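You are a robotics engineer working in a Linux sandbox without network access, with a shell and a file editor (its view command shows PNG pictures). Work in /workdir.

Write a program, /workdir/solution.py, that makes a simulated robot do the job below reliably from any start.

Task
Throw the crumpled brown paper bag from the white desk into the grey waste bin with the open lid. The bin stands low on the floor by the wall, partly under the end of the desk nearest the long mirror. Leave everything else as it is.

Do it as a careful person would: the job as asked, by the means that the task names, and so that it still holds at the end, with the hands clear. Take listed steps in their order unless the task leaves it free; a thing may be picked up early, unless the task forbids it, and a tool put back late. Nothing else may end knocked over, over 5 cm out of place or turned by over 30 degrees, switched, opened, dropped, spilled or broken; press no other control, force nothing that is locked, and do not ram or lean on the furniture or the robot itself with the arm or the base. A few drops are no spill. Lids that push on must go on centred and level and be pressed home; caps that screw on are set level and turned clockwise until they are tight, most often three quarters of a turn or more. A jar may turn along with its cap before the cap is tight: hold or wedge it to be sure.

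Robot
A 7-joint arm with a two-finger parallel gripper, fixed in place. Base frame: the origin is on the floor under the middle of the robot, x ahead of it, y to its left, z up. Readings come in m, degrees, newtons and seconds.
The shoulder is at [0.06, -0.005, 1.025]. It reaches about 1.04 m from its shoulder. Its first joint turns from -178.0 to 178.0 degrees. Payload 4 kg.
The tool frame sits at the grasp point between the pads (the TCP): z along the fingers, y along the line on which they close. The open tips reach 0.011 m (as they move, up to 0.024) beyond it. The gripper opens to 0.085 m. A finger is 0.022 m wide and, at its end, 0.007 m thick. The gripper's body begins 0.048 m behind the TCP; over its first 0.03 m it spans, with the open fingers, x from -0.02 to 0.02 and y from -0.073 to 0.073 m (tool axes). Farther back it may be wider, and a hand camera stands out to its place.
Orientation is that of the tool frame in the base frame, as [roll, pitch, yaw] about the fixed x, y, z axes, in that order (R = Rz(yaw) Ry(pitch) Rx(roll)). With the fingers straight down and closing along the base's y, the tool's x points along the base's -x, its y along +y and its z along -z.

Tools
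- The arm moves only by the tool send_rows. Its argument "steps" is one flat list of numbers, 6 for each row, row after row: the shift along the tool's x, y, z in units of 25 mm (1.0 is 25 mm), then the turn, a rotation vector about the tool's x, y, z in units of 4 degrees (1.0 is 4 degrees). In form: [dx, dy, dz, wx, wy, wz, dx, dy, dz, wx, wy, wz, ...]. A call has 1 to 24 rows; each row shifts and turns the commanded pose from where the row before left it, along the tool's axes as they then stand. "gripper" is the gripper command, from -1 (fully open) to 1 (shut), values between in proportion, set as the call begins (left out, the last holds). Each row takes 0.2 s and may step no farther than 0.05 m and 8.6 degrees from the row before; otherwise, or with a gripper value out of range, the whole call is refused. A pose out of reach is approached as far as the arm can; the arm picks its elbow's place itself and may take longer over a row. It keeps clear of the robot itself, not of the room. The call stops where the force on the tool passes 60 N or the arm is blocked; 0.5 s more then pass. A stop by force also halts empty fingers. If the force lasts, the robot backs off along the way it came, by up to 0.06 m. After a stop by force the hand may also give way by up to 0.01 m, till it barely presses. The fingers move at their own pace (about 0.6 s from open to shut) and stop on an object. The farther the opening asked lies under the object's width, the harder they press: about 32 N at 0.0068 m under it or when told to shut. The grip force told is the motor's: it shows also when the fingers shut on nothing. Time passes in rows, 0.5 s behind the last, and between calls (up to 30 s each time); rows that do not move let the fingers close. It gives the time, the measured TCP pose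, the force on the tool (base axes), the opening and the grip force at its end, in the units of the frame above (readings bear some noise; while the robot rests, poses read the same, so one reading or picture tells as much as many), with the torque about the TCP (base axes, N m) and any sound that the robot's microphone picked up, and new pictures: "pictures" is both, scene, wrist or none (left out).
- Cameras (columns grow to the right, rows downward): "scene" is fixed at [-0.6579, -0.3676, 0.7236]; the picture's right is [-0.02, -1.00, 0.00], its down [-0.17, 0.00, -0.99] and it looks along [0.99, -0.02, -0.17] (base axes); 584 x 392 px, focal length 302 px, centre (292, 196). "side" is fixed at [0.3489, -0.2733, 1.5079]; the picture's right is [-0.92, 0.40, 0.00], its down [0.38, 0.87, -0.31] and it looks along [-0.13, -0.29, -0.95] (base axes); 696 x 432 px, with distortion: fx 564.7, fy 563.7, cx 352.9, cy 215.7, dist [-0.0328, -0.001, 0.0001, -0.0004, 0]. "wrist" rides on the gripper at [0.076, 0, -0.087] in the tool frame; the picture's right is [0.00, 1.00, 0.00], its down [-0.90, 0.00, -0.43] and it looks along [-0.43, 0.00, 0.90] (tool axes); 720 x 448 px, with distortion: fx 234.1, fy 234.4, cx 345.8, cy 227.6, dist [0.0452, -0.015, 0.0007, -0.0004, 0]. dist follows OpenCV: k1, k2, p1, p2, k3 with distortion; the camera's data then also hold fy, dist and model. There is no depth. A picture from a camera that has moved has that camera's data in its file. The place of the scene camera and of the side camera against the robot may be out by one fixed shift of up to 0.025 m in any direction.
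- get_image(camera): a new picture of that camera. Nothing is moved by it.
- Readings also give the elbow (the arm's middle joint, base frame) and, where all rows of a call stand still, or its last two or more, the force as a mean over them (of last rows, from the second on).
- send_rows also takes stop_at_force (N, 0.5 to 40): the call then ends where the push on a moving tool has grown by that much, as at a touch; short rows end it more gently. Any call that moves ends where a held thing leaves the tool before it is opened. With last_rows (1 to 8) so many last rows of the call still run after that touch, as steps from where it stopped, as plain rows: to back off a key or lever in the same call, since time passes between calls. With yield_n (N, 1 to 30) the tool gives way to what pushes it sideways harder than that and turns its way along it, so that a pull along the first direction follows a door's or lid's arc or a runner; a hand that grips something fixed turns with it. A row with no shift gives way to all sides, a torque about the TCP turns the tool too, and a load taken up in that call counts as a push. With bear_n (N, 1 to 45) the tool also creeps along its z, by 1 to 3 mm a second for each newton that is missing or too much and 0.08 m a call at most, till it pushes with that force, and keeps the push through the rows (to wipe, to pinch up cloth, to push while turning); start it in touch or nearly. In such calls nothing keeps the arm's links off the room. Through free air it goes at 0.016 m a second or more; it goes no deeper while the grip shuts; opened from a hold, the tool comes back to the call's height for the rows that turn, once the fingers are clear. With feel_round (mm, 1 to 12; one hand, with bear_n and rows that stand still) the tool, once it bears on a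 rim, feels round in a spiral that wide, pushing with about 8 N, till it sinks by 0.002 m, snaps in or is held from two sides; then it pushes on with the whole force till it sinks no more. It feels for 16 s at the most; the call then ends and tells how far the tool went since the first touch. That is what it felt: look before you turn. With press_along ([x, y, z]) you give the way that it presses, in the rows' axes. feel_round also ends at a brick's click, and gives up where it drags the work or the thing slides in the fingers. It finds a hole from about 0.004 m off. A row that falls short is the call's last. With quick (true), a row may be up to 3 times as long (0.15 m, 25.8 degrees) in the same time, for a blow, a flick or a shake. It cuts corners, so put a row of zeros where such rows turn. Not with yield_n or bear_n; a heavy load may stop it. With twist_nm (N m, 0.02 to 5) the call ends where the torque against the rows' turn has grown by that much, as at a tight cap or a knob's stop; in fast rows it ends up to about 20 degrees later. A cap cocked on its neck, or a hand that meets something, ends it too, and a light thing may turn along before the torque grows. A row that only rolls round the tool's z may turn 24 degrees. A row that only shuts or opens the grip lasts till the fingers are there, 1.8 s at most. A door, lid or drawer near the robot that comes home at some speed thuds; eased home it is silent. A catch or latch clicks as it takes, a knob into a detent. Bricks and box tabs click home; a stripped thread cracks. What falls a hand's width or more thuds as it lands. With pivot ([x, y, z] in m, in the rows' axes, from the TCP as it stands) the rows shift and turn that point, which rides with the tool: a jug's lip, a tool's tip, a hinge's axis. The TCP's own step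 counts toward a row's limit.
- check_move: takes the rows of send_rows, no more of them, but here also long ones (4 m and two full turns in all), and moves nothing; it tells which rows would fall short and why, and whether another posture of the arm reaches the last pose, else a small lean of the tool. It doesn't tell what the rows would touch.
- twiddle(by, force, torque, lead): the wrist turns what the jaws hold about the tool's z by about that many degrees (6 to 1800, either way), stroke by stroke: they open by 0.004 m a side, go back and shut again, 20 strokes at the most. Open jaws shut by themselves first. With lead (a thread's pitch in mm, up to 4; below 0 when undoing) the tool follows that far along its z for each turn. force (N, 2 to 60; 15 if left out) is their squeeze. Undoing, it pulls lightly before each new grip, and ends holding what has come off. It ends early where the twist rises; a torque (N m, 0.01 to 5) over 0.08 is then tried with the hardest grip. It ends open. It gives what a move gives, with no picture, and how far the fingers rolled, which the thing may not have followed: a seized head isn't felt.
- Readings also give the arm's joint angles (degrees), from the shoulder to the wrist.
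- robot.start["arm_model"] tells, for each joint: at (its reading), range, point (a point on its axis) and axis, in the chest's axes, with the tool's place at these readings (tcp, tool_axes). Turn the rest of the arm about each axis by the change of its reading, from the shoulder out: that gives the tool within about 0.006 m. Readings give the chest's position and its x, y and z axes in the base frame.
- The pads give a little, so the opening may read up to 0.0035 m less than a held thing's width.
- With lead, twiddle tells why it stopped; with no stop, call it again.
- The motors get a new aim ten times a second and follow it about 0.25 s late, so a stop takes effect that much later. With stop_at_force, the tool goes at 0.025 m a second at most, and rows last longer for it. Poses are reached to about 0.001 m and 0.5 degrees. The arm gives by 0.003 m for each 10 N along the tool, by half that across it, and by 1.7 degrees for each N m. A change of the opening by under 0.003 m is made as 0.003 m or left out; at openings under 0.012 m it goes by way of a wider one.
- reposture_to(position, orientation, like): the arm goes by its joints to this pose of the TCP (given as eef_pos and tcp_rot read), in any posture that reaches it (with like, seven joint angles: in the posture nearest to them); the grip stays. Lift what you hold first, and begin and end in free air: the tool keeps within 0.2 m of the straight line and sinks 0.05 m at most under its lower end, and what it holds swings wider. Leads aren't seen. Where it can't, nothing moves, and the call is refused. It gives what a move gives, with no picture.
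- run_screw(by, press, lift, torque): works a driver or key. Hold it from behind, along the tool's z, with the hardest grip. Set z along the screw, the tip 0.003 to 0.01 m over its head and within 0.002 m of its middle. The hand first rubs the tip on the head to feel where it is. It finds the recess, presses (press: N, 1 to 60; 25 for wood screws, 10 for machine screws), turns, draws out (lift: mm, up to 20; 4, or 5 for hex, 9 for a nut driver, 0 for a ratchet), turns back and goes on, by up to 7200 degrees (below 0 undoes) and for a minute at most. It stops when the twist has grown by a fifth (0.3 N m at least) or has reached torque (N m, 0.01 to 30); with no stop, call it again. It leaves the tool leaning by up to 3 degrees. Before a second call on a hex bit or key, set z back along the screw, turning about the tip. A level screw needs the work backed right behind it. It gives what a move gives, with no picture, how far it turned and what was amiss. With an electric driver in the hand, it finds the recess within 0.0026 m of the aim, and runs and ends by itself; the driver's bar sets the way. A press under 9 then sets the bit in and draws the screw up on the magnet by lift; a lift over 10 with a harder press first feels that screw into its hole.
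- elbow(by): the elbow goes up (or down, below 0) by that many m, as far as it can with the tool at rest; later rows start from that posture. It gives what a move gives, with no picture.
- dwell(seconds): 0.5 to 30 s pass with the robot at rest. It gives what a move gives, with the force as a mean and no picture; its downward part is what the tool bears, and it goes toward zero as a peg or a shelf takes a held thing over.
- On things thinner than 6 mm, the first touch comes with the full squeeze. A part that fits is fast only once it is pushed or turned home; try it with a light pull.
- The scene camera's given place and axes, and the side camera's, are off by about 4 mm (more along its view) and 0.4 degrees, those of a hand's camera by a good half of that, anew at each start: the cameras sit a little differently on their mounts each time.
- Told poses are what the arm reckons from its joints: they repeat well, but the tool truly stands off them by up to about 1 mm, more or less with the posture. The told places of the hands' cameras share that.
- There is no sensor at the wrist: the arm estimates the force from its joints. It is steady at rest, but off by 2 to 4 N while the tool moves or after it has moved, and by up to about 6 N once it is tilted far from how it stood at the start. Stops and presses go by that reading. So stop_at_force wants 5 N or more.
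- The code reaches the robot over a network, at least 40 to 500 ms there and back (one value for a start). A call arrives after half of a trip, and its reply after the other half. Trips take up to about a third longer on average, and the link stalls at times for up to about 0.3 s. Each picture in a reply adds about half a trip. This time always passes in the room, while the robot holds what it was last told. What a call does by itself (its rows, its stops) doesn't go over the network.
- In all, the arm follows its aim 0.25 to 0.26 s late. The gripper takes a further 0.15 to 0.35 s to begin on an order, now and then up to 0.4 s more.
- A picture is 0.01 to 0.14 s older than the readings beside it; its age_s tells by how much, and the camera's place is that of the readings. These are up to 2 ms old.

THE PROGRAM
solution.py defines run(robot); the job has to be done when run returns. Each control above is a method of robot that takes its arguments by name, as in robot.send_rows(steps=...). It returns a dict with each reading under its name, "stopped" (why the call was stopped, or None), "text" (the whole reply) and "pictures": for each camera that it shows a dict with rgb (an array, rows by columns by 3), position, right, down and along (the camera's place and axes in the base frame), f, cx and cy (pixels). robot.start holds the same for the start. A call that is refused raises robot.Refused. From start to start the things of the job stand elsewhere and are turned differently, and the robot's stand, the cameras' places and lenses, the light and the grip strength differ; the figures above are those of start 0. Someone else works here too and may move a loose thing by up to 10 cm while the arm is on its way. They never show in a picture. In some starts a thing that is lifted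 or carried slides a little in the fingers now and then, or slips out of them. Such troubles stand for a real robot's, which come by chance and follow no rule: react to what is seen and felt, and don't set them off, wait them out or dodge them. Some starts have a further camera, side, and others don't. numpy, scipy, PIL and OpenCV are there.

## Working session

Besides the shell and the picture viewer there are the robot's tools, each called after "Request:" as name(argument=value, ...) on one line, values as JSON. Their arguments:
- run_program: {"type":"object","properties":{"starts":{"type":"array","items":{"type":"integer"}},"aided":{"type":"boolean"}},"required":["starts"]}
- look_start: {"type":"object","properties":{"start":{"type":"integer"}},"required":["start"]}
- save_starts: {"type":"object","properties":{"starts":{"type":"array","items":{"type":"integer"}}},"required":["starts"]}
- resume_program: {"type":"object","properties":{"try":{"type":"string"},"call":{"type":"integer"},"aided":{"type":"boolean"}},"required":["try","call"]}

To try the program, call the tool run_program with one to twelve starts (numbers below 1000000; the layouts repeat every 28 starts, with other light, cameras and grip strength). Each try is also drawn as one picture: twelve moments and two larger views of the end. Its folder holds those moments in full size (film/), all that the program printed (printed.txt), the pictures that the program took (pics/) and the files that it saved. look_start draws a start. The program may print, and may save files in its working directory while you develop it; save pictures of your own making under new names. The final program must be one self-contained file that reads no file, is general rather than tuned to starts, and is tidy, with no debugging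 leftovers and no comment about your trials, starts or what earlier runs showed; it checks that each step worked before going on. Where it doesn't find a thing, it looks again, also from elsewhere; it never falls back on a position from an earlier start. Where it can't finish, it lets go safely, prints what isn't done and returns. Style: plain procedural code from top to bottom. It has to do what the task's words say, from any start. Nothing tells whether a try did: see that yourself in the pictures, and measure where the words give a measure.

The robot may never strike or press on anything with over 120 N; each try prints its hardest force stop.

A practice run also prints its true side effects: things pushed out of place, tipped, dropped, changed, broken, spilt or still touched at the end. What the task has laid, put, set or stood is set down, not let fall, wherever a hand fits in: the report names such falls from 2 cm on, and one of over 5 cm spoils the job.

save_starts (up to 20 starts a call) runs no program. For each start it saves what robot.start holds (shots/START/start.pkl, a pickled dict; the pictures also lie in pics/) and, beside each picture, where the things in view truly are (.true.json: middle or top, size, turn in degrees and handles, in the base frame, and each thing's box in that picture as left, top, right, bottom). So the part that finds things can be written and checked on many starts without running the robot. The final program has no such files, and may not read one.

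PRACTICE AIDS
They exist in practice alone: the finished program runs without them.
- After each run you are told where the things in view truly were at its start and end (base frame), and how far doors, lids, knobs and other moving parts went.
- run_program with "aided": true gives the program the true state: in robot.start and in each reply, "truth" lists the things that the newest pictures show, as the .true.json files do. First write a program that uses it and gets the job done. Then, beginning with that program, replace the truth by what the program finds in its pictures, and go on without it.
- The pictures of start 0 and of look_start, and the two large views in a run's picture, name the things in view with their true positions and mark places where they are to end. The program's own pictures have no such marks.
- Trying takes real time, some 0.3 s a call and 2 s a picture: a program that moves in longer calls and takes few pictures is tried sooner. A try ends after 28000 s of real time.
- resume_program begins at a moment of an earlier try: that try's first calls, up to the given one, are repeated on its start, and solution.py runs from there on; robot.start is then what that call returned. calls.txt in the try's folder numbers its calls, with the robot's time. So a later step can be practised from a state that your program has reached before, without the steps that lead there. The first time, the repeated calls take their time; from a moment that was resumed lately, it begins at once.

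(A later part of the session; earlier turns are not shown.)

View /workdir/pics/m_scene0.jpg

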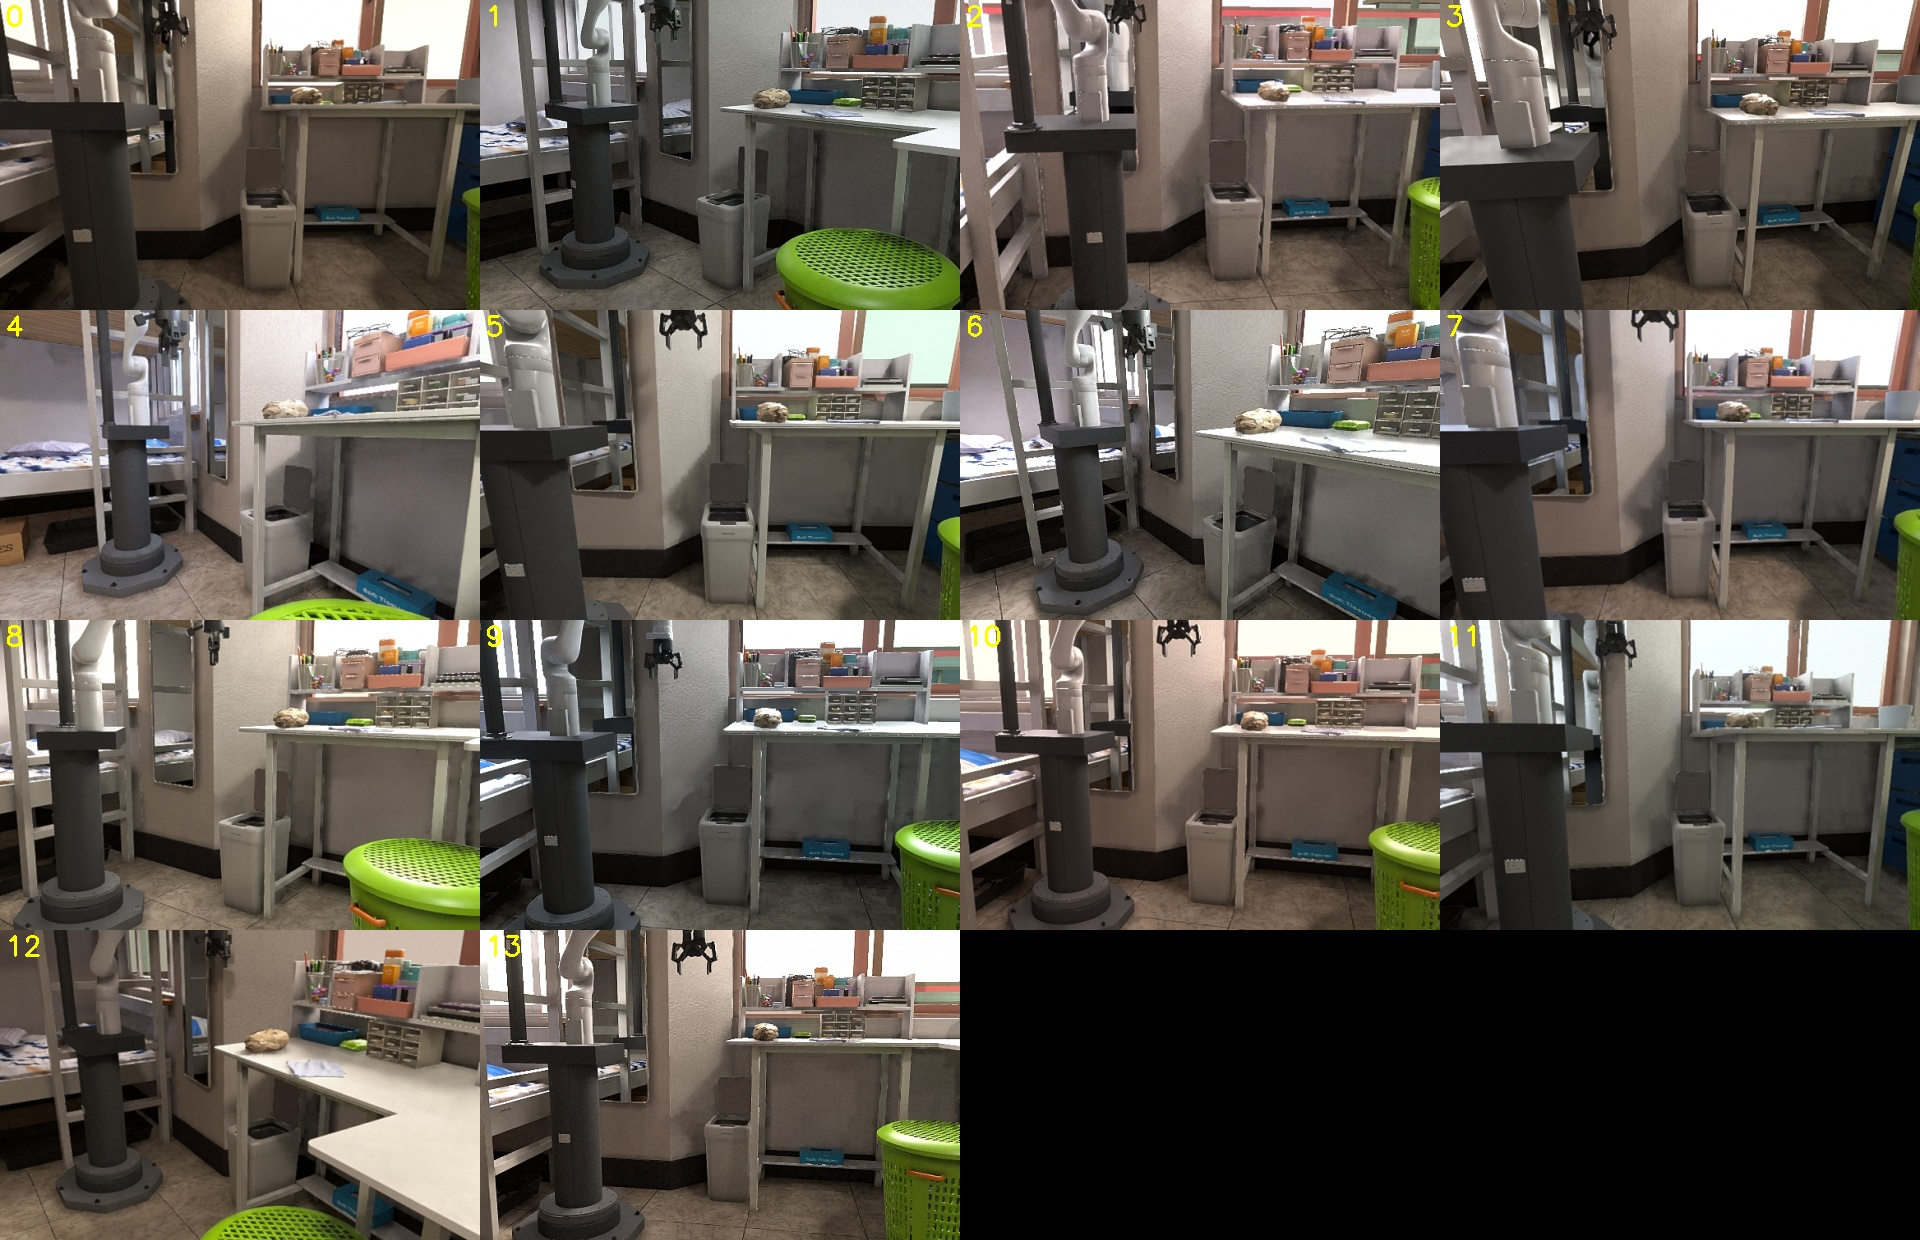

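View /workdir/pics/m_scene1.jpg

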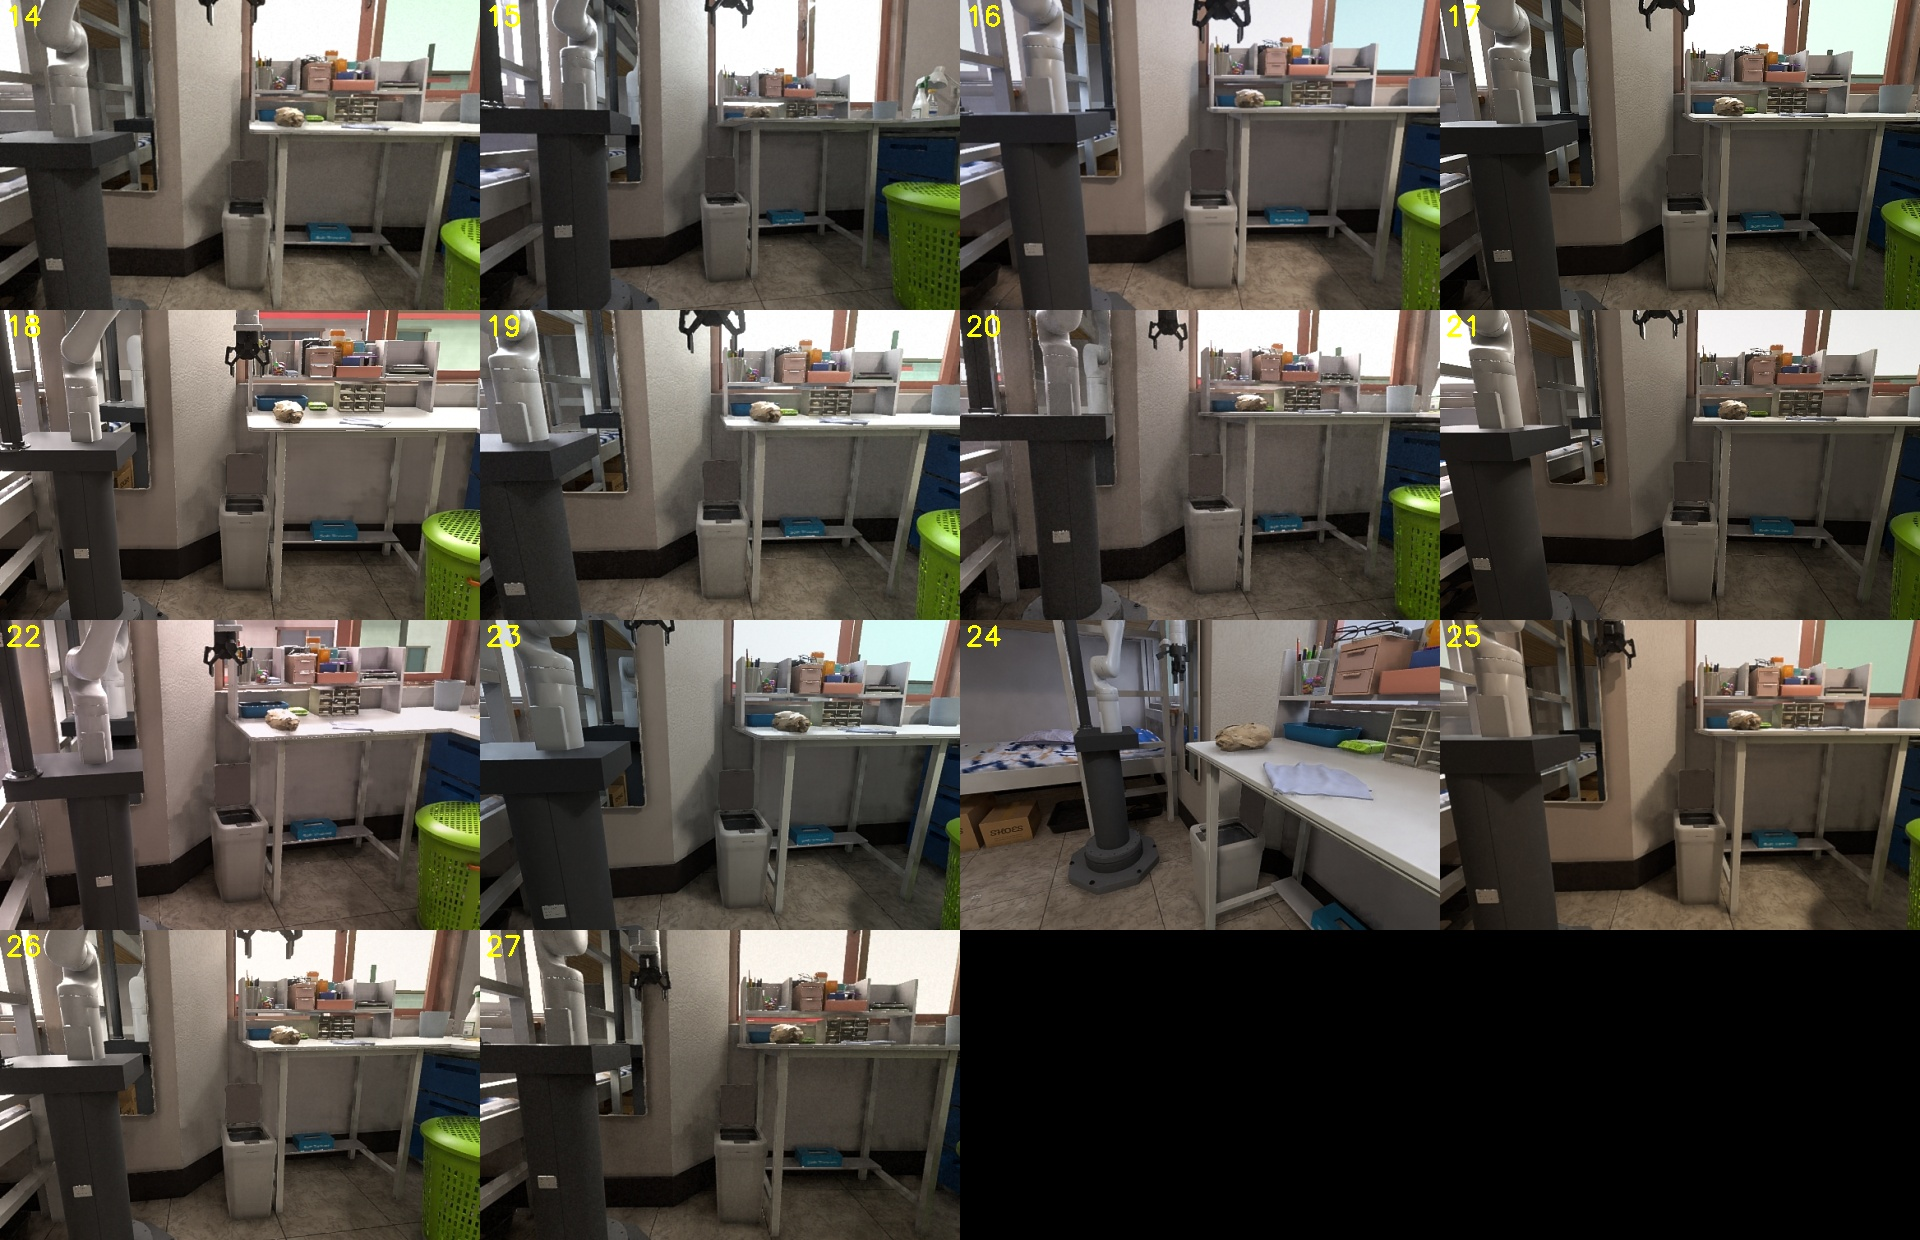

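View /workdir/pics/m_wrist0.jpg

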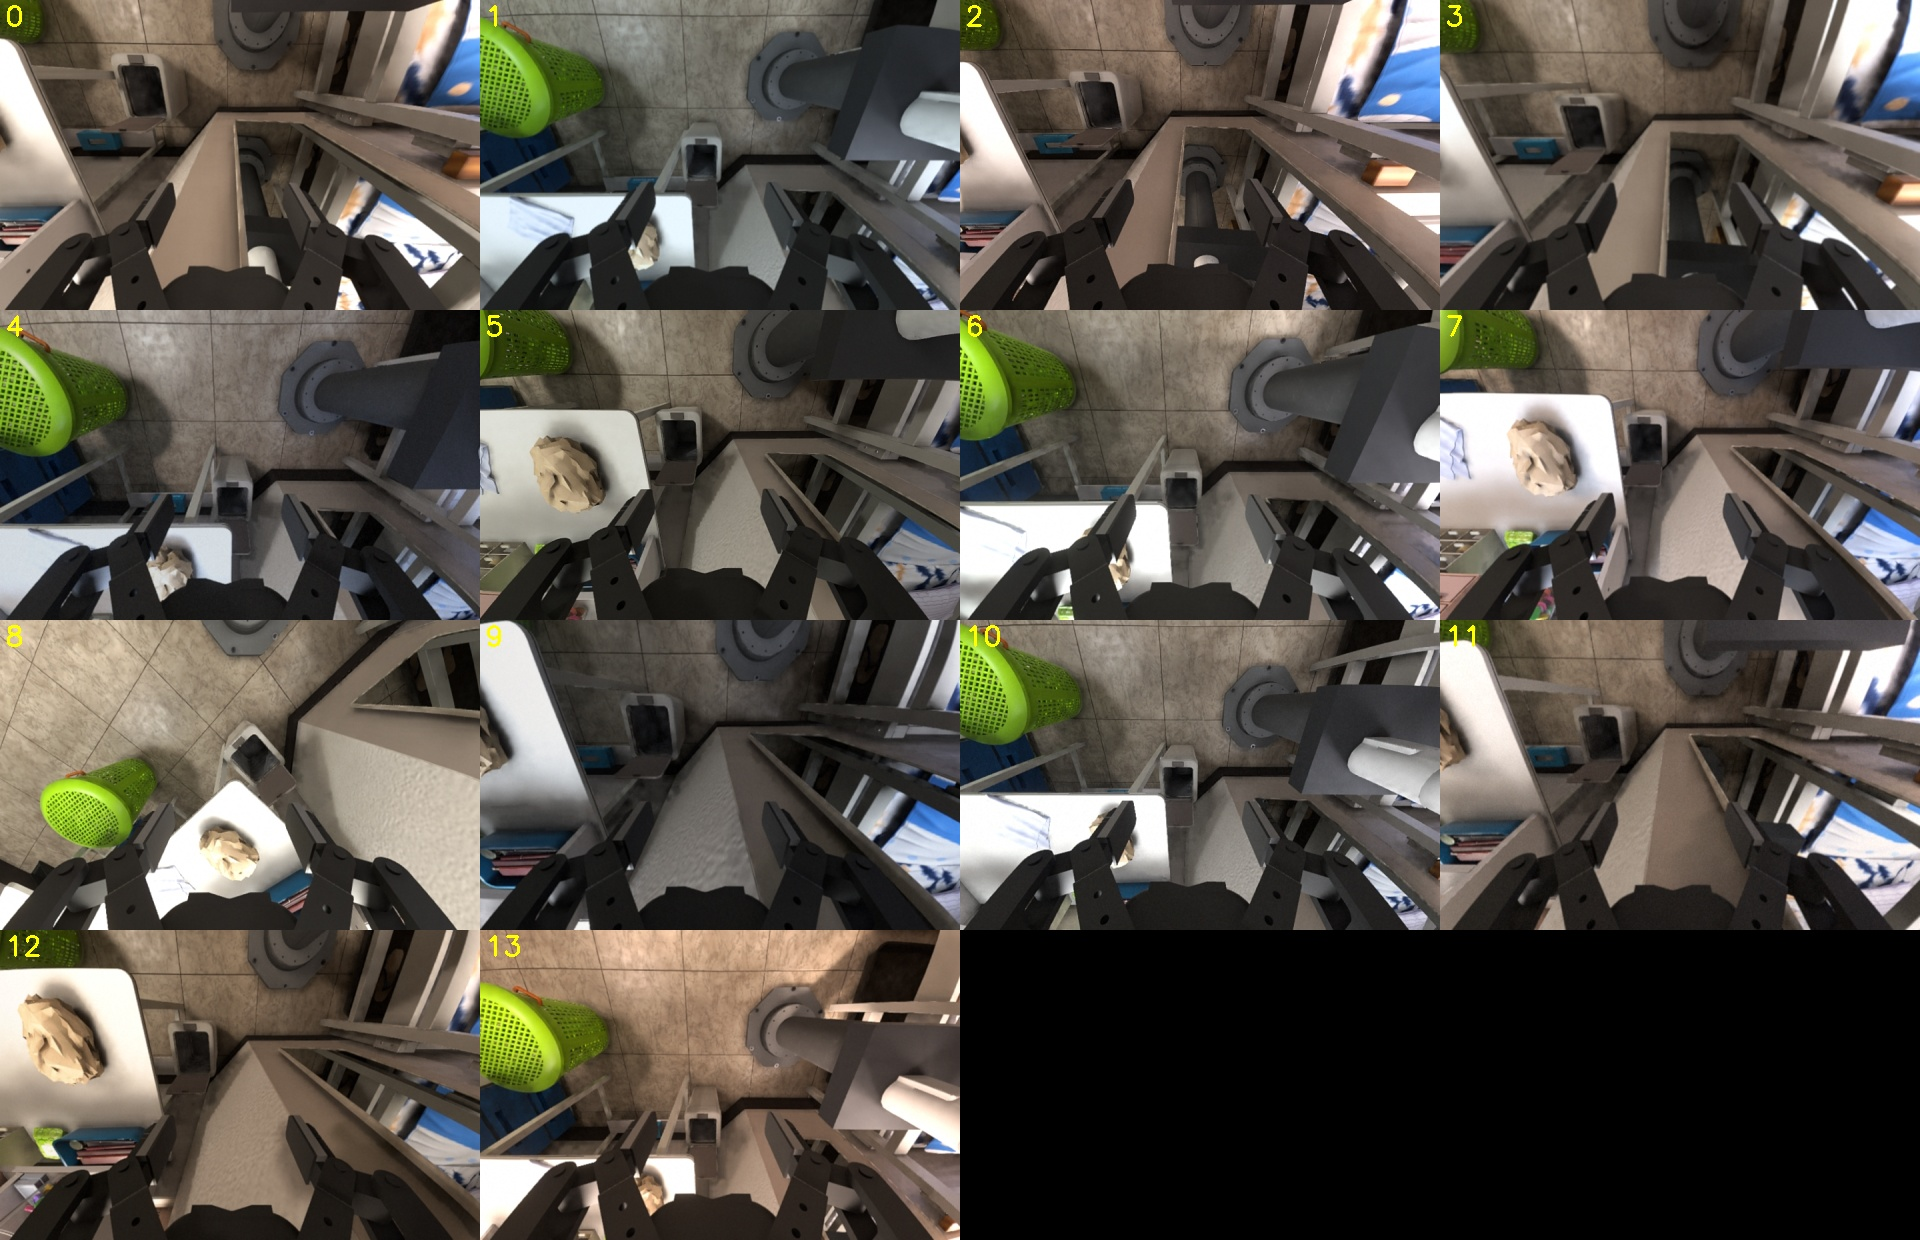

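View /workdir/pics/m_side0.jpg

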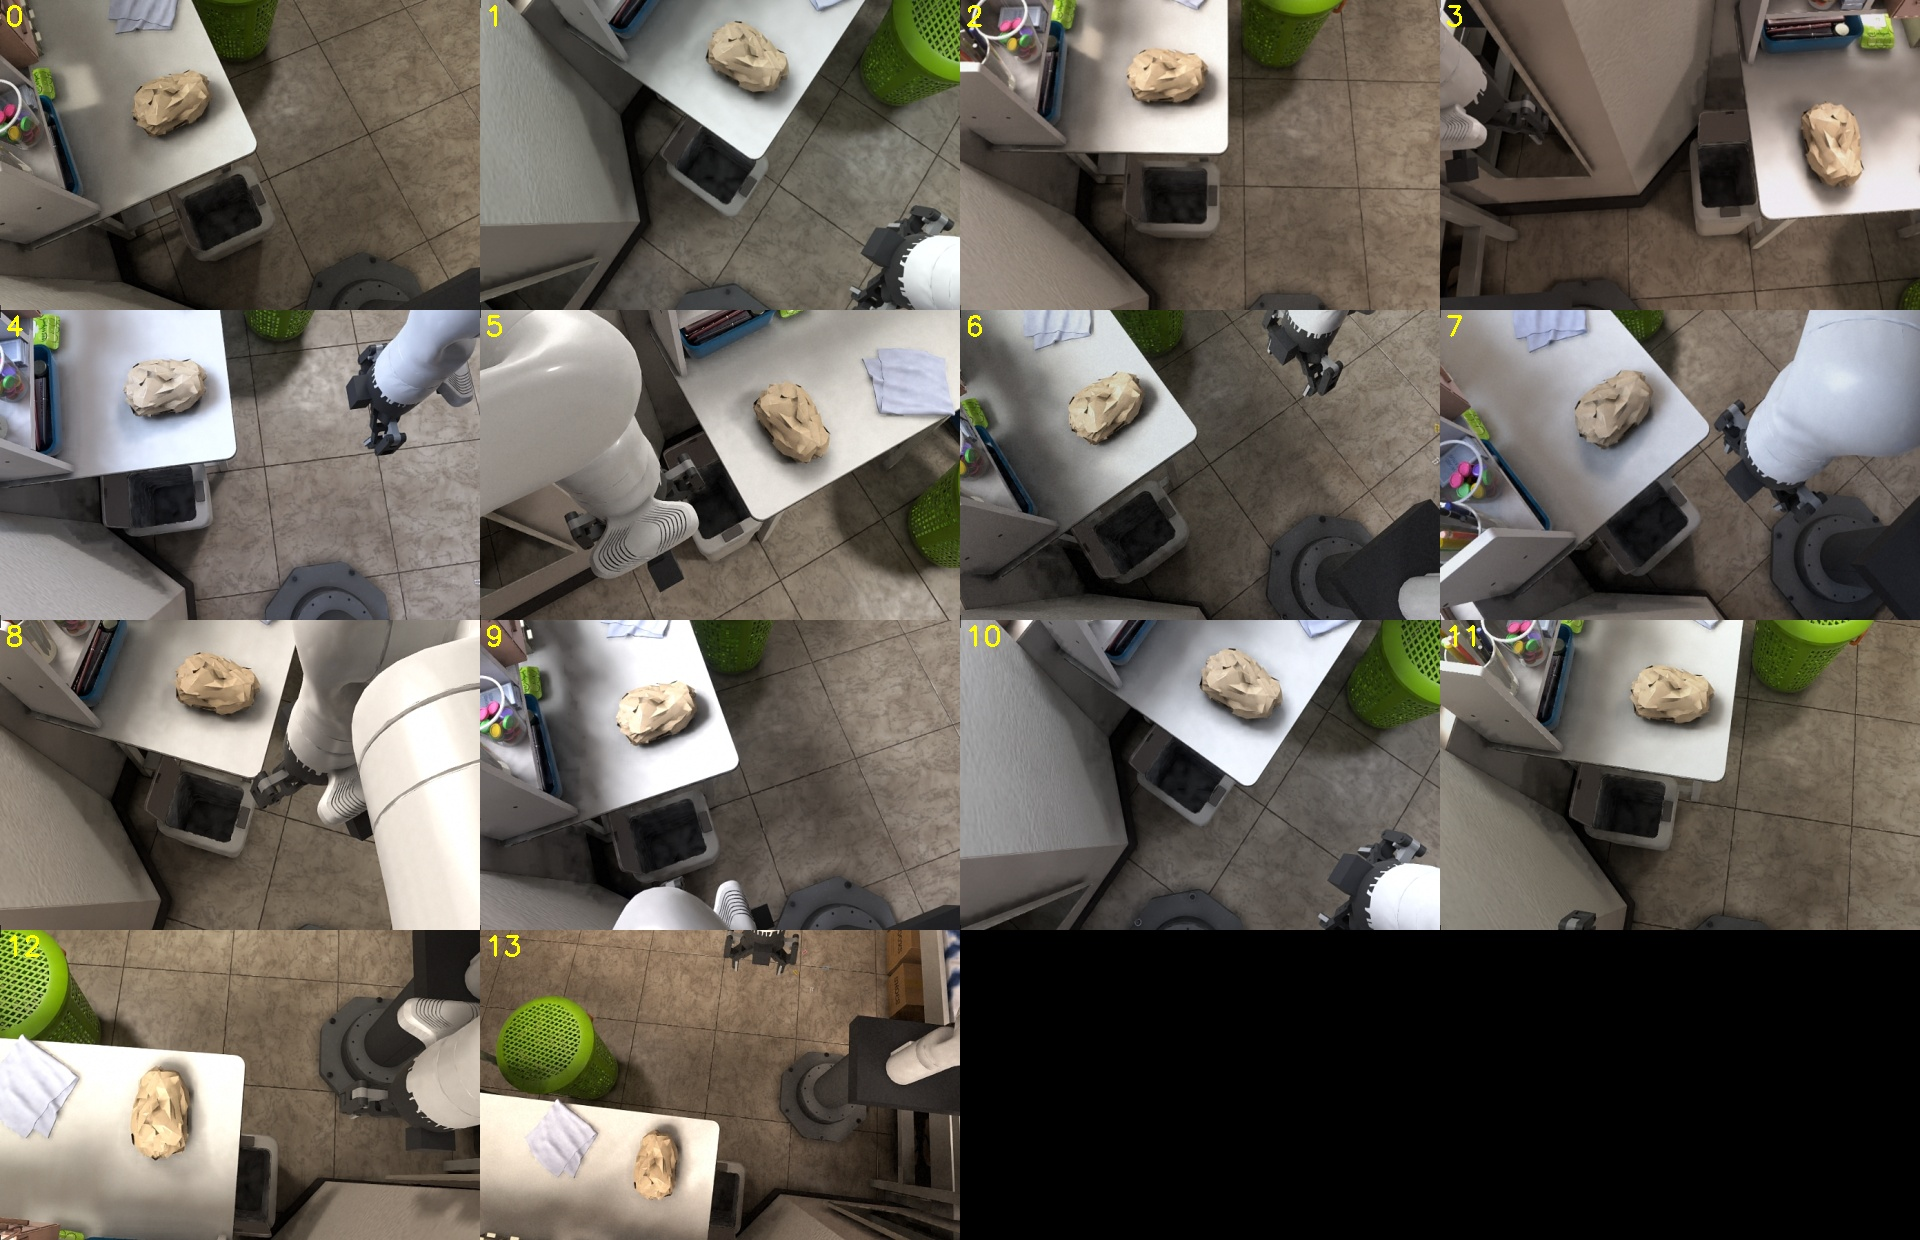

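```bash
cd /workdir; cat > geo.py <<'E'
import pickle,json,glob,cv2,numpy as np
def load(i): return pickle.load(open(f'/workdir/shots/{i}/start.pkl','rb'))
def truth(i):
    T={}
    for f in glob.glob(f'/workdir/shots/{i}/pics/*.true.json'):
        for t in json.load(open(f))['things']: T[t['name']]=t
    return T
def KD(p):
    return np.array([[p['f'],0,p['cx']],[0,p.get('fy',p['f']),p['cy']],[0,0,1.]]),np.array(p.get('dist',[0]*5),float)
def Rc(p): return np.array([p['right'],p['down'],p['along']],float)
def proj(p,X):
    X=np.asarray(X,float).reshape(-1,3);c=(X-np.array(p['position']))@Rc(p).T
    K,D=KD(p);u,_=cv2.projectPoints(c,np.zeros(3),np.zeros(3),K,D);return u.reshape(-1,2)
def ray(p,uv):
    K,D=KD(p);n=cv2.undistortPoints(np.asarray(uv,float).reshape(-1,1,2),K,D).reshape(-1,2)
    return np.c_[n,np.ones(len(n))]@Rc(p)
def onz(p,uv,z):
    d=ray(p,uv);o=np.array(p['position']);return o+d*((z-o[2])/d[:,2])[:,None]
def ortho(p,z,x0,x1,y0,y1,res):
    # rows: x descending, cols: y descending
    xs=np.arange(x1,x0,-res);ys=np.arange(y1,y0,-res)
    X,Y=np.meshgrid(xs,ys,indexing='ij')
    u=proj(p,np.c_[X.ravel(),Y.ravel(),np.full(X.size,z)]).reshape(*X.shape,2).astype(np.float32)
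    im=cv2.remap(p['rgb'],u[...,0],u[...,1],cv2.INTER_LINEAR)
    im=np.ascontiguousarray(im[...,::-1])
    for x in np.arange(np.ceil(x0*10)/10,x1,0.1):
        r=int(round((x1-x)/res));cv2.line(im,(0,r),(im.shape[1],r),(0,200,200),1);cv2.putText(im,f'{x:.1f}',(0,r),0,0.4,(0,255,255))
    for y in np.arange(np.ceil(y0*10)/10,y1,0.1):
        c=int(round((y1-y)/res));cv2.line(im,(c,0),(c,im.shape[0]),(0,200,200),1);cv2.putText(im,f'{y:.1f}',(c,12),0,0.4,(0,255,255))
    return im
def loadpic(f):
    p=json.load(open(f[:-4]+'.json'));p['rgb']=cv2.imread(f)[...,::-1].copy();return p
E
python3 -c "
from geo import *
s=load(5);w=s['pictures']['wrist'];s2=load(9)['pictures']['side']
a=[ortho(p,z,-0.1,0.9,-1.0,0.1,0.002) for p in (w,s2) for z in (0.745,0.32,0.0)]
cv2.imwrite('pics/o.jpg',np.vstack([np.hstack(a[:3]),np.hstack(a[3:])]))
"
```

```text
(no output)
```

View /workdir/pics/o.jpg

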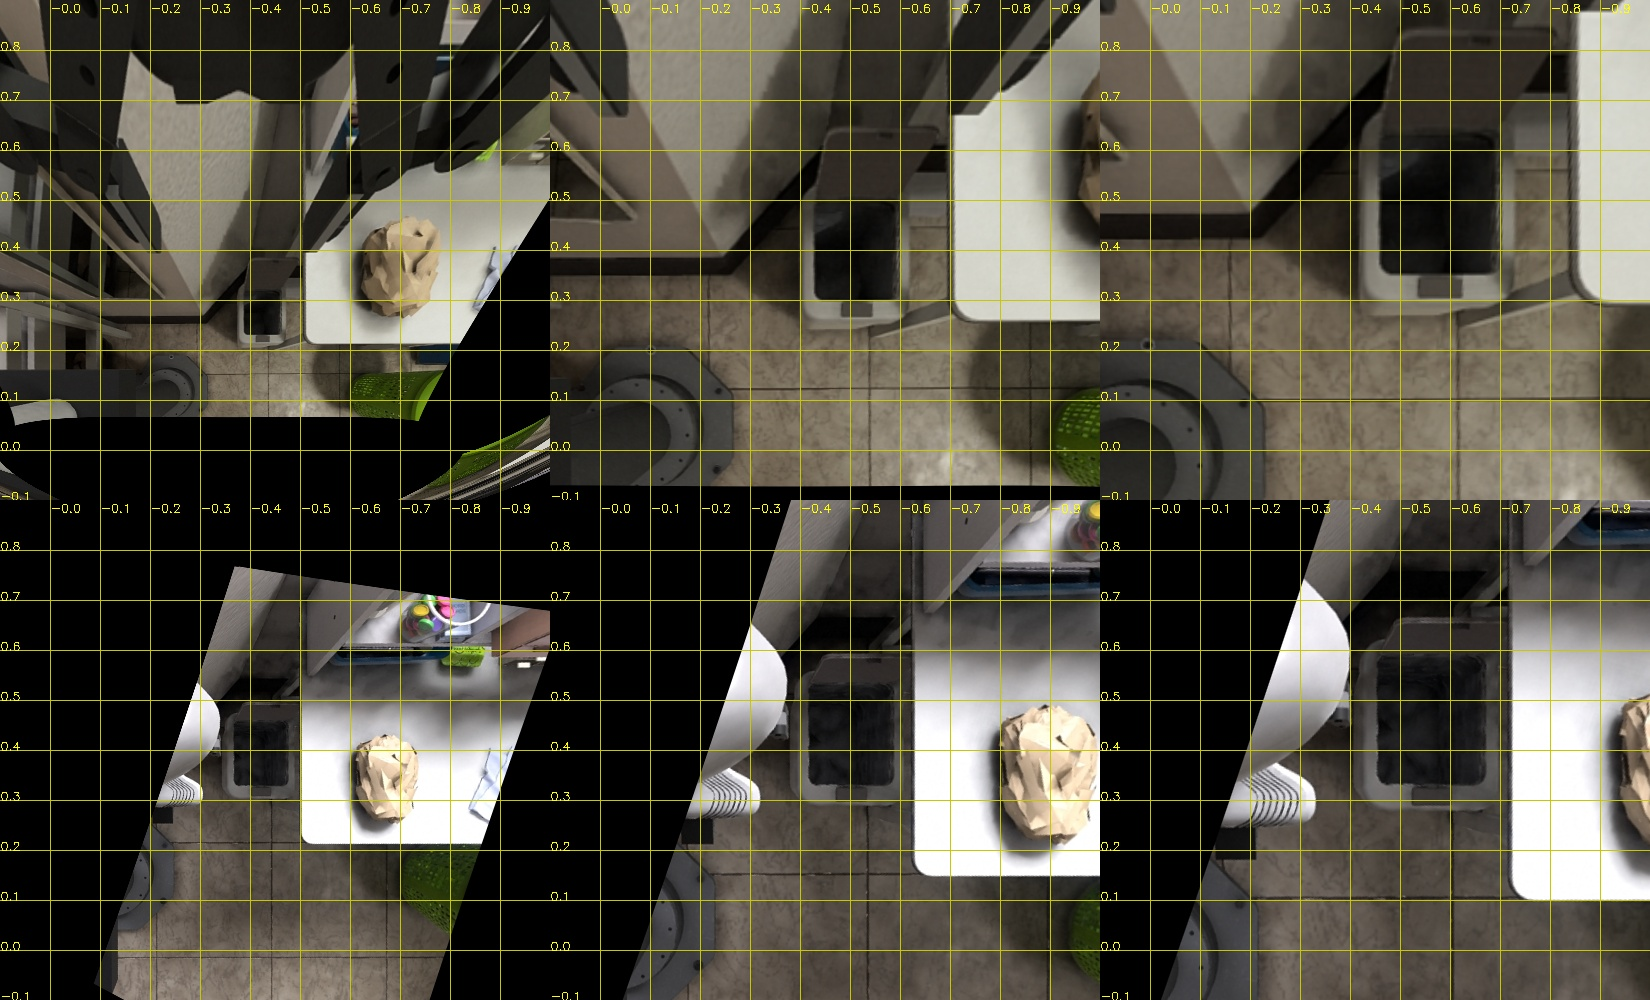

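```bash
cd /workdir; cat > lib_exp.py <<'E'
import numpy as np, cv2, pickle
from scipy.spatial.transform import Rotation as Rot

def pose(r):
    return np.array(r['eef_pos'],float), Rot.from_euler('xyz',r['tcp_rot'],degrees=True).as_matrix()
def down(yaw):
    return Rot.from_euler('xyz',[180,0,180+yaw],degrees=True).as_matrix()
def rows(p0,R0,p1,R1,step=0.04,turn=7.0):
    w=Rot.from_matrix(R0.T@R1).as_rotvec()
    n=max(1,int(np.ceil(max(np.linalg.norm(p1-p0)/step,np.degrees(np.linalg.norm(w))/turn))))
    out=[]
    for k in range(n):
        R=R0@Rot.from_rotvec(w*k/n).as_matrix()
        out.append(list(R.T@(p1-p0)/n/0.025)+list(np.degrees(w)/n/4))
    return out
def show(r,tag=''):
    print(tag,'t',r['clock'],r['eef_pos'],r['tcp_rot'],'F',r['contact_force'],'op',r['opening'],r['gripper_force'],'elb',r['elbow'],'q',r['joint angles'],r['stopped'])
def go(robot,r,p,R,step=0.04,turn=7.0,tag='',**kw):
    rs=rows(*pose(r),np.array(p,float),R,step,turn)
    for i in range(0,len(rs),24):
        k=dict(kw)
        if i+24<len(rs): k.pop('pictures',None)
        r=robot.send_rows(steps=[float(v) for x in rs[i:i+24] for v in x],**k)
        if r['stopped']: break
    show(r,tag)
    return r
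def thing(r,name):
    for t in r.get('truth',[]) if isinstance(r.get('truth',[]),list) else r['truth']['things']:
        if t['name']==name: return t
E
cat lib_exp.py > solution.py; cat >> solution.py <<'E'
def run(robot):
    r=robot.start
    b=thing(r,'crumpled paper bag');print(b)
    c=np.array(b['centre'])
    R=down(8)
    r=go(robot,r,[0.22,-0.45,1.0],down(0),pictures='both')
    print(r['text']);print(r.keys(),r['pictures'].keys())
    r=go(robot,r,[c[0],c[1],1.0],R,pictures='wrist')
    r=go(robot,r,[c[0],c[1],0.92],R,pictures='wrist')
    r=go(robot,r,[c[0],c[1],0.85],R,pictures='both')
    for z in (0.83,0.82,0.81,0.80,0.79,0.78):
        r=go(robot,r,[c[0],c[1],z],R,step=0.005,pictures='both')
        print(thing(r,'crumpled paper bag'))
        if abs(r['contact_force'][2])>20: break
    r=robot.send_rows(steps=[0]*30,gripper=1,pictures='both');show(r);print(r['text'],thing(r,'crumpled paper bag'))
    r=go(robot,r,[c[0],c[1],0.90],R,step=0.02,pictures='both')
    print(r['text'],thing(r,'crumpled paper bag'))
    robot.get_image(camera='side')
    r=robot.dwell(seconds=3);show(r)
    r=robot.get_image(camera='wrist');print(r.keys(),r['text'],thing(r,'crumpled paper bag'))
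E
```

```text
(no output)
```

Request:
run_program(starts=[0], aided=true)

```text
start 0: the program ran to its end; ended at 29 s after 15 calls; force stops 0; side effects: paper bag is still touched; picture: runs/003_start0/film.png
truly, at the start (base frame, m): crumpled paper bag middle [0.348, -0.659, 0.783]; grey waste bin top [0.325, -0.501, 0.009], turned -90.0 degrees
truly, at the end (base frame, m): crumpled paper bag middle [0.344, -0.656, 0.874]; grey waste bin top [0.325, -0.501, 0.009], turned -90.0 degrees; yellow game counter middle [0.567, -0.64, 0.93], turned -88.0 degrees; red game counter middle [0.57, -0.636, 0.914], turned -89.0 degrees; green game counter middle [0.562, -0.628, 0.95], turned -128.0 degrees; purple game counter middle [0.566, -0.647, 0.943], turned -77.0 degrees; pink game counter middle [0.572, -0.629, 0.938], turned -82.0 degrees; pink game counter middle [0.579, -0.627, 0.924], turned -83.0 degrees; orange game counter middle [0.583, -0.629, 0.907], turned -90.0 degrees; pink game counter middle [0.582, -0.66, 0.949], turned -82.0 degrees; clear plastic cup middle [0.583, -0.642, 0.95], turned -90.0 degrees; yellow game counter middle [0.584, -0.623, 0.946], turned -82.0 degrees; green game counter middle [0.59, -0.626, 0.934], turned -83.0 degrees; blue card case middle [0.594, -0.695, 0.905], turned -90.0 degrees; yellow game counter middle [0.594, -0.654, 0.938], turned -85.0 degrees; blue card case middle [0.596, -0.695, 0.916], turned -88.0 degrees
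op 0.0854 0.9 elb [0.2569, -0.3611, 1.1159] q [-60.5, 76.9, 38.3, 21.9, -37.3, 86.0, -98.1] None
{'name': 'crumpled paper bag', 'centre': [0.346, -0.654, 0.78], 'corners': [[0.42, -0.672, 0.778], [0.408, -0.604, 0.778], [0.276, -0.632, 0.793], [0.279, -0.695, 0.786]], 'top_z': 0.82}
 t 21.7 [0.3485, -0.6591, 0.7832] [-179.8, -0.2, -171.8] F [-1.1, 2.8, 8.5] op 0.0242 28.4 elb [0.2582, -0.3592, 1.12] q [-60.2, 76.4, 38.3, 22.5, -36.9, 85.6, -97.8] None
clock: 21.7
eef_pos: [0.3485, -0.6591, 0.7832]
tcp_rot: [-179.8, -0.2, -171.8]
contact_force: [-1.1, 2.8, 8.5]
mean force: [-1.24, 2.91, 6.8]
wrist_torque: [-0.07, -0.06, 0.01]
opening: 0.0242
gripper_force: 28.4
joint angles: [-60.2, 76.4, 38.3, 22.5, -36.9, 85.6, -97.8]
elbow: [0.2582, -0.3592, 1.12]
joints allow a turn about the tool's z of: [80.0, -280.0]
chest position: [-0.0002, 0.0002, 1.0248]
chest axes: [[1.0, 0.0001, 0.0001], [-0.0001, 1.0, -0.0003], [-0.0001, 0.0003, 1.0]] {'name': 'crumpled paper bag', 'centre': [0.346, -0.658, 0.778], 'corners': [[0.419, -0.678, 0.778], [0.399, -0.606, 0.775], [0.267, -0.646, 0.788], [0.28, -0.699, 0.788]], 'top_z': 0.823}
 t 24.5 [0.3471, -0.657, 0.8828] [-179.8, 0.1, -171.9] F [-1.4, 1.6, -0.7] op 0.0183 28.1 elb [0.222, -0.3751, 1.1259] q [-65.7, 75.5, 39.7, 2.1, -39.4, 102.7, -104.9] None
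clock: 24.5
eef_pos: [0.3471, -0.657, 0.8828]
tcp_rot: [-179.8, 0.1, -171.9]
contact_force: [-1.4, 1.6, -0.7]
wrist_torque: [-0.07, -0.25, 0.01]
opening: 0.0183
gripper_force: 28.1
joint angles: [-65.7, 75.5, 39.7, 2.1, -39.4, 102.7, -104.9]
elbow: [0.222, -0.3751, 1.1259]
out of reach, approached as far as the arm can: row 6 (row 6: joint 4 at its end (1 is at the shoulder); short by 0.01 m and 0.0 degrees)
joints allow a turn about the tool's z of: [70.0, -280.0]
chest position: [-0.0001, -0.0001, 1.0248]
chest axes: [[1.0, 0.0, 0.0], [0.0, 1.0, 0.0], [0.0, 0.0, 1.0]] {'name': 'crumpled paper bag', 'centre': [0.344, -0.656, 0.875], 'corners': [[0.416, -0.678, 0.875], [0.396, -0.605, 0.871], [0.266, -0.644, 0.88], [0.28, -0.697, 0.883]], 'top_z': 0.921}
 t 28.5 [0.3471, -0.6571, 0.8829] [-179.8, 0.1, -171.9] F [-1.4, 1.5, -0.8] op 0.0179 26.5 elb [0.222, -0.3751, 1.1259] q [-65.7, 75.5, 39.7, 2.1, -39.4, 102.7, -104.9] None
dict_keys(['stopped', 'text', 'taken', 'truth', 'pictures']) taken {'name': 'crumpled paper bag', 'centre': [0.344, -0.656, 0.874], 'corners': [[0.416, -0.678, 0.874], [0.396, -0.605, 0.87], [0.266, -0.645, 0.879], [0.28, -0.697, 0.882]], 'top_z': 0.92}
```

```bash
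cd /workdir; cut -c1-330 runs/003_start0/printed.txt | head -40; ls runs/003_start0 runs/003_start0/*/; cat runs/003_start0/calls.txt | cut -c1-150
```

```text
{'name': 'crumpled paper bag', 'centre': [0.348, -0.659, 0.783], 'corners': [[0.42, -0.681, 0.778], [0.412, -0.612, 0.78], [0.278, -0.635, 0.795], [0.279, -0.696, 0.784]], 'top_z': 0.824}
 t 2.6 [0.2192, -0.4498, 1.0002] [179.9, 0.0, 180.0] F [-0.3, 0.9, -0.8] op 0.085 0.0 elb [0.1971, -0.1492, 1.3941] q [-45.4, 28.1, 40.0, 83.8, -18.3, 74.9, -93.1] None
clock: 2.6
eef_pos: [0.2192, -0.4498, 1.0002]
tcp_rot: [179.9, 0.0, 180.0]
contact_force: [-0.3, 0.9, -0.8]
wrist_torque: [-0.18, 0.04, 0.1]
opening: 0.085
gripper_force: 0.0
joint angles: [-45.4, 28.1, 40.0, 83.8, -18.3, 74.9, -93.1]
elbow: [0.1971, -0.1492, 1.3941]
joints allow a turn about the tool's z of: [120.0, -340.0]
chest position: [-0.0001, -0.0001, 1.0248]
chest axes: [[1.0, -0.0001, 0.0], [0.0001, 1.0, 0.0], [0.0, 0.0, 1.0]]
dict_keys(['stopped', 'text', 'clock', 'eef_pos', 'tcp_rot', 'contact_force', 'wrist_torque', 'opening', 'gripper_force', 'joint angles', 'elbow', "joints allow a turn about the tool's z of", 'chest position', 'chest axes', 'truth', 'pictures']) dict_keys(['scene', 'wrist'])
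 t 5.0 [0.3263, -0.624, 0.9992] [-179.9, -0.2, -173.4] F [-1.2, 1.3, -0.2] op 0.085 0.1 elb [0.21, -0.356, 1.1931] q [-66.2, 66.0, 32.3, 2.1, -31.5, 112.2, -105.9] None
 t 7.8 [0.3355, -0.6375, 0.9642] [-179.5, 0.2, -172.9] F [-1.2, 1.8, -0.3] op 0.085 0.1 elb [0.2141, -0.3631, 1.172] q [-66.0, 69.0, 38.4, 1.8, -38.1, 109.1, -105.7] None
 t 9.2 [0.3479, -0.6589, 0.85] [-179.9, -0.1, -172.0] F [-0.9, 0.8, -0.1] op 0.085 0.1 elb [0.2411, -0.3639, 1.1342] q [-62.6, 74.4, 39.3, 13.0, -37.7, 95.3, -101.1] None
 t 11.0 [0.3475, -0.6591, 0.8297] [-179.9, -0.1, -172.0] F [0.1, 1.5, -0.8] op 0.085 0.0 elb [0.248, -0.36, 1.1341] q [-61.4, 74.4, 39.2, 17.7, -37.4, 91.6, -99.5] None
{'name': 'crumpled paper bag', 'centre': [0.348, -0.659, 0.783], 'corners': [[0.42, -0.681, 0.778], [0.412, -0.612, 0.78], [0.278, -0.635, 0.795], [0.279, -0.696, 0.784]], 'top_z': 0.824}
 t 12.2 [0.3487, -0.6591, 0.8205] [179.7, 0.0, -172.0] F [-1.0, 1.1, -0.5] op 0.085 0.1 elb [0.2469, -0.3628, 1.126] q [-61.9, 75.6, 38.9, 16.4, -37.5, 91.8, -100.0] None
{'name': 'crumpled paper bag', 'centre': [0.348, -0.659, 0.783], 'corners': [[0.42, -0.681, 0.778], [0.412, -0.612, 0.78], [0.278, -0.635, 0.795], [0.279, -0.696, 0.784]], 'top_z': 0.824}
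 t 13.8 [0.3483, -0.6591, 0.8104] [-179.7, 0.4, -172.0] F [-1.2, 1.1, 0.8] op 0.085 0.6 elb [0.2529, -0.3579, 1.1328] q [-60.6, 74.6, 38.7, 21.5, -37.5, 88.0, -98.1] None
{'name': 'crumpled paper bag', 'centre': [0.346, -0.657, 0.783], 'corners': [[0.419, -0.675, 0.775], [0.408, -0.607, 0.785], [0.277, -0.635, 0.761], [0.279, -0.697, 0.782]], 'top_z': 0.825}
 t 15.2 [0.3478, -0.659, 0.8015] [179.9, 0.0, -172.0] F [-0.4, 1.3, 3.5] op 0.085 0.8 elb [0.2531, -0.36, 1.125] q [-60.9, 75.7, 38.7, 20.4, -37.3, 88.3, -98.5] None
{'name': 'crumpled paper bag', 'centre': [0.345, -0.657, 0.781], 'corners': [[0.419, -0.675, 0.775], [0.408, -0.607, 0.784], [0.275, -0.636, 0.797], [0.278, -0.697, 0.782]], 'top_z': 0.823}
 t 16.6 [0.3476, -0.6589, 0.7916] [179.9, 0.0, -172.0] F [-1.1, 0.5, 5.9] op 0.0854 0.1 elb [0.2549, -0.3602, 1.122] q [-60.6, 76.0, 38.5, 21.7, -37.3, 86.9, -98.1] None
{'name': 'crumpled paper bag', 'centre': [0.345, -0.657, 0.779], 'corners': [[0.419, -0.674, 0.774], [0.407, -0.607, 0.785], [0.275, -0.636, 0.796], [0.278, -0.697, 0.781]], 'top_z': 0.821}
 t 18.1 [0.3485, -0.658, 0.7794] [179.6, 0.0, -172.0] F [-1.8, 2.9, 5.4] op 0.0854 0.9 elb [0.2569, -0.3611, 1.1159] q [-60.5, 76.9, 38.3, 21.9, -37.3, 86.0, -98.1] None
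{'name': 'crumpled paper bag', 'centre': [0.346, -0.654, 0.78], 'corners': [[0.42, -0.672, 0.778], [0.408, -0.604, 0.778], [0.276, -0.632, 0.793], [0.279, -0.695, 0.786]], 'top_z': 0.82}
 t 21.7 [0.3485, -0.6591, 0.7832] [-179.8, -0.2, -171.8] F [-1.1, 2.8, 8.5] op 0.0242 28.4 elb [0.2582, -0.3592, 1.12] q [-60.2, 76.4, 38.3, 22.5, -36.9, 85.6, -97.8] None
clock: 21.7
eef_pos: [0.3485, -0.6591, 0.7832]
tcp_rot: [-179.8, -0.2, -171.8]
contact_force: [-1.1, 2.8, 8.5]
mean force: [-1.24, 2.91, 6.8]
wrist_torque: [-0.07, -0.06, 0.01]
opening: 0.0242
gripper_force: 28.4
joint angles: [-60.2, 76.4, 38.3, 22.5, -36.9, 85.6, -97.8]
runs/003_start0:
calls.txt
film
film.png
pics
printed.txt
solution.py

runs/003_start0/film/:
00_0s.png
01_3s.png
02_8s.png
03_9s.png
04_11s.png
05_12s.png
06_15s.png
07_17s.png
08_18s.png
09_22s.png
10_24s.png
11_29s.png

runs/003_start0/pics/:
000_scene.json
000_scene.png
000_side.json
000_side.png
000_wrist.json
000_wrist.png
001_scene.json
001_scene.png
001_wrist.json
001_wrist.png
002_wrist.json
002_wrist.png
003_wrist.json
003_wrist.png
005_scene.json
005_scene.png
005_wrist.json
005_wrist.png
006_scene.json
006_scene.png
006_wrist.json
006_wrist.png
007_scene.json
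007_scene.png
007_wrist.json
007_wrist.png
008_scene.json
008_scene.png
008_wrist.json
008_wrist.png
009_scene.json
009_scene.png
009_wrist.json
009_wrist.png
010_scene.json
010_scene.png
010_wrist.json
010_wrist.png
011_scene.json
011_scene.png
011_wrist.json
011_wrist.png
012_scene.json
012_scene.png
012_wrist.json
012_wrist.png
013_scene.json
013_scene.png
013_wrist.json
013_wrist.png
014_side.json
014_side.png
016_wrist.json
016_wrist.png
1 2.6 s send_rows
2 5.0 s send_rows
3 7.8 s send_rows
4 9.2 s send_rows
5 11.0 s send_rows
6 12.2 s send_rows
7 13.8 s send_rows
8 15.2 s send_rows
9 16.6 s send_rows
10 18.1 s send_rows
11 21.7 s send_rows
12 24.5 s send_rows
13 24.8 s get_image
14 28.5 s dwell
15 28.7 s get_image
```

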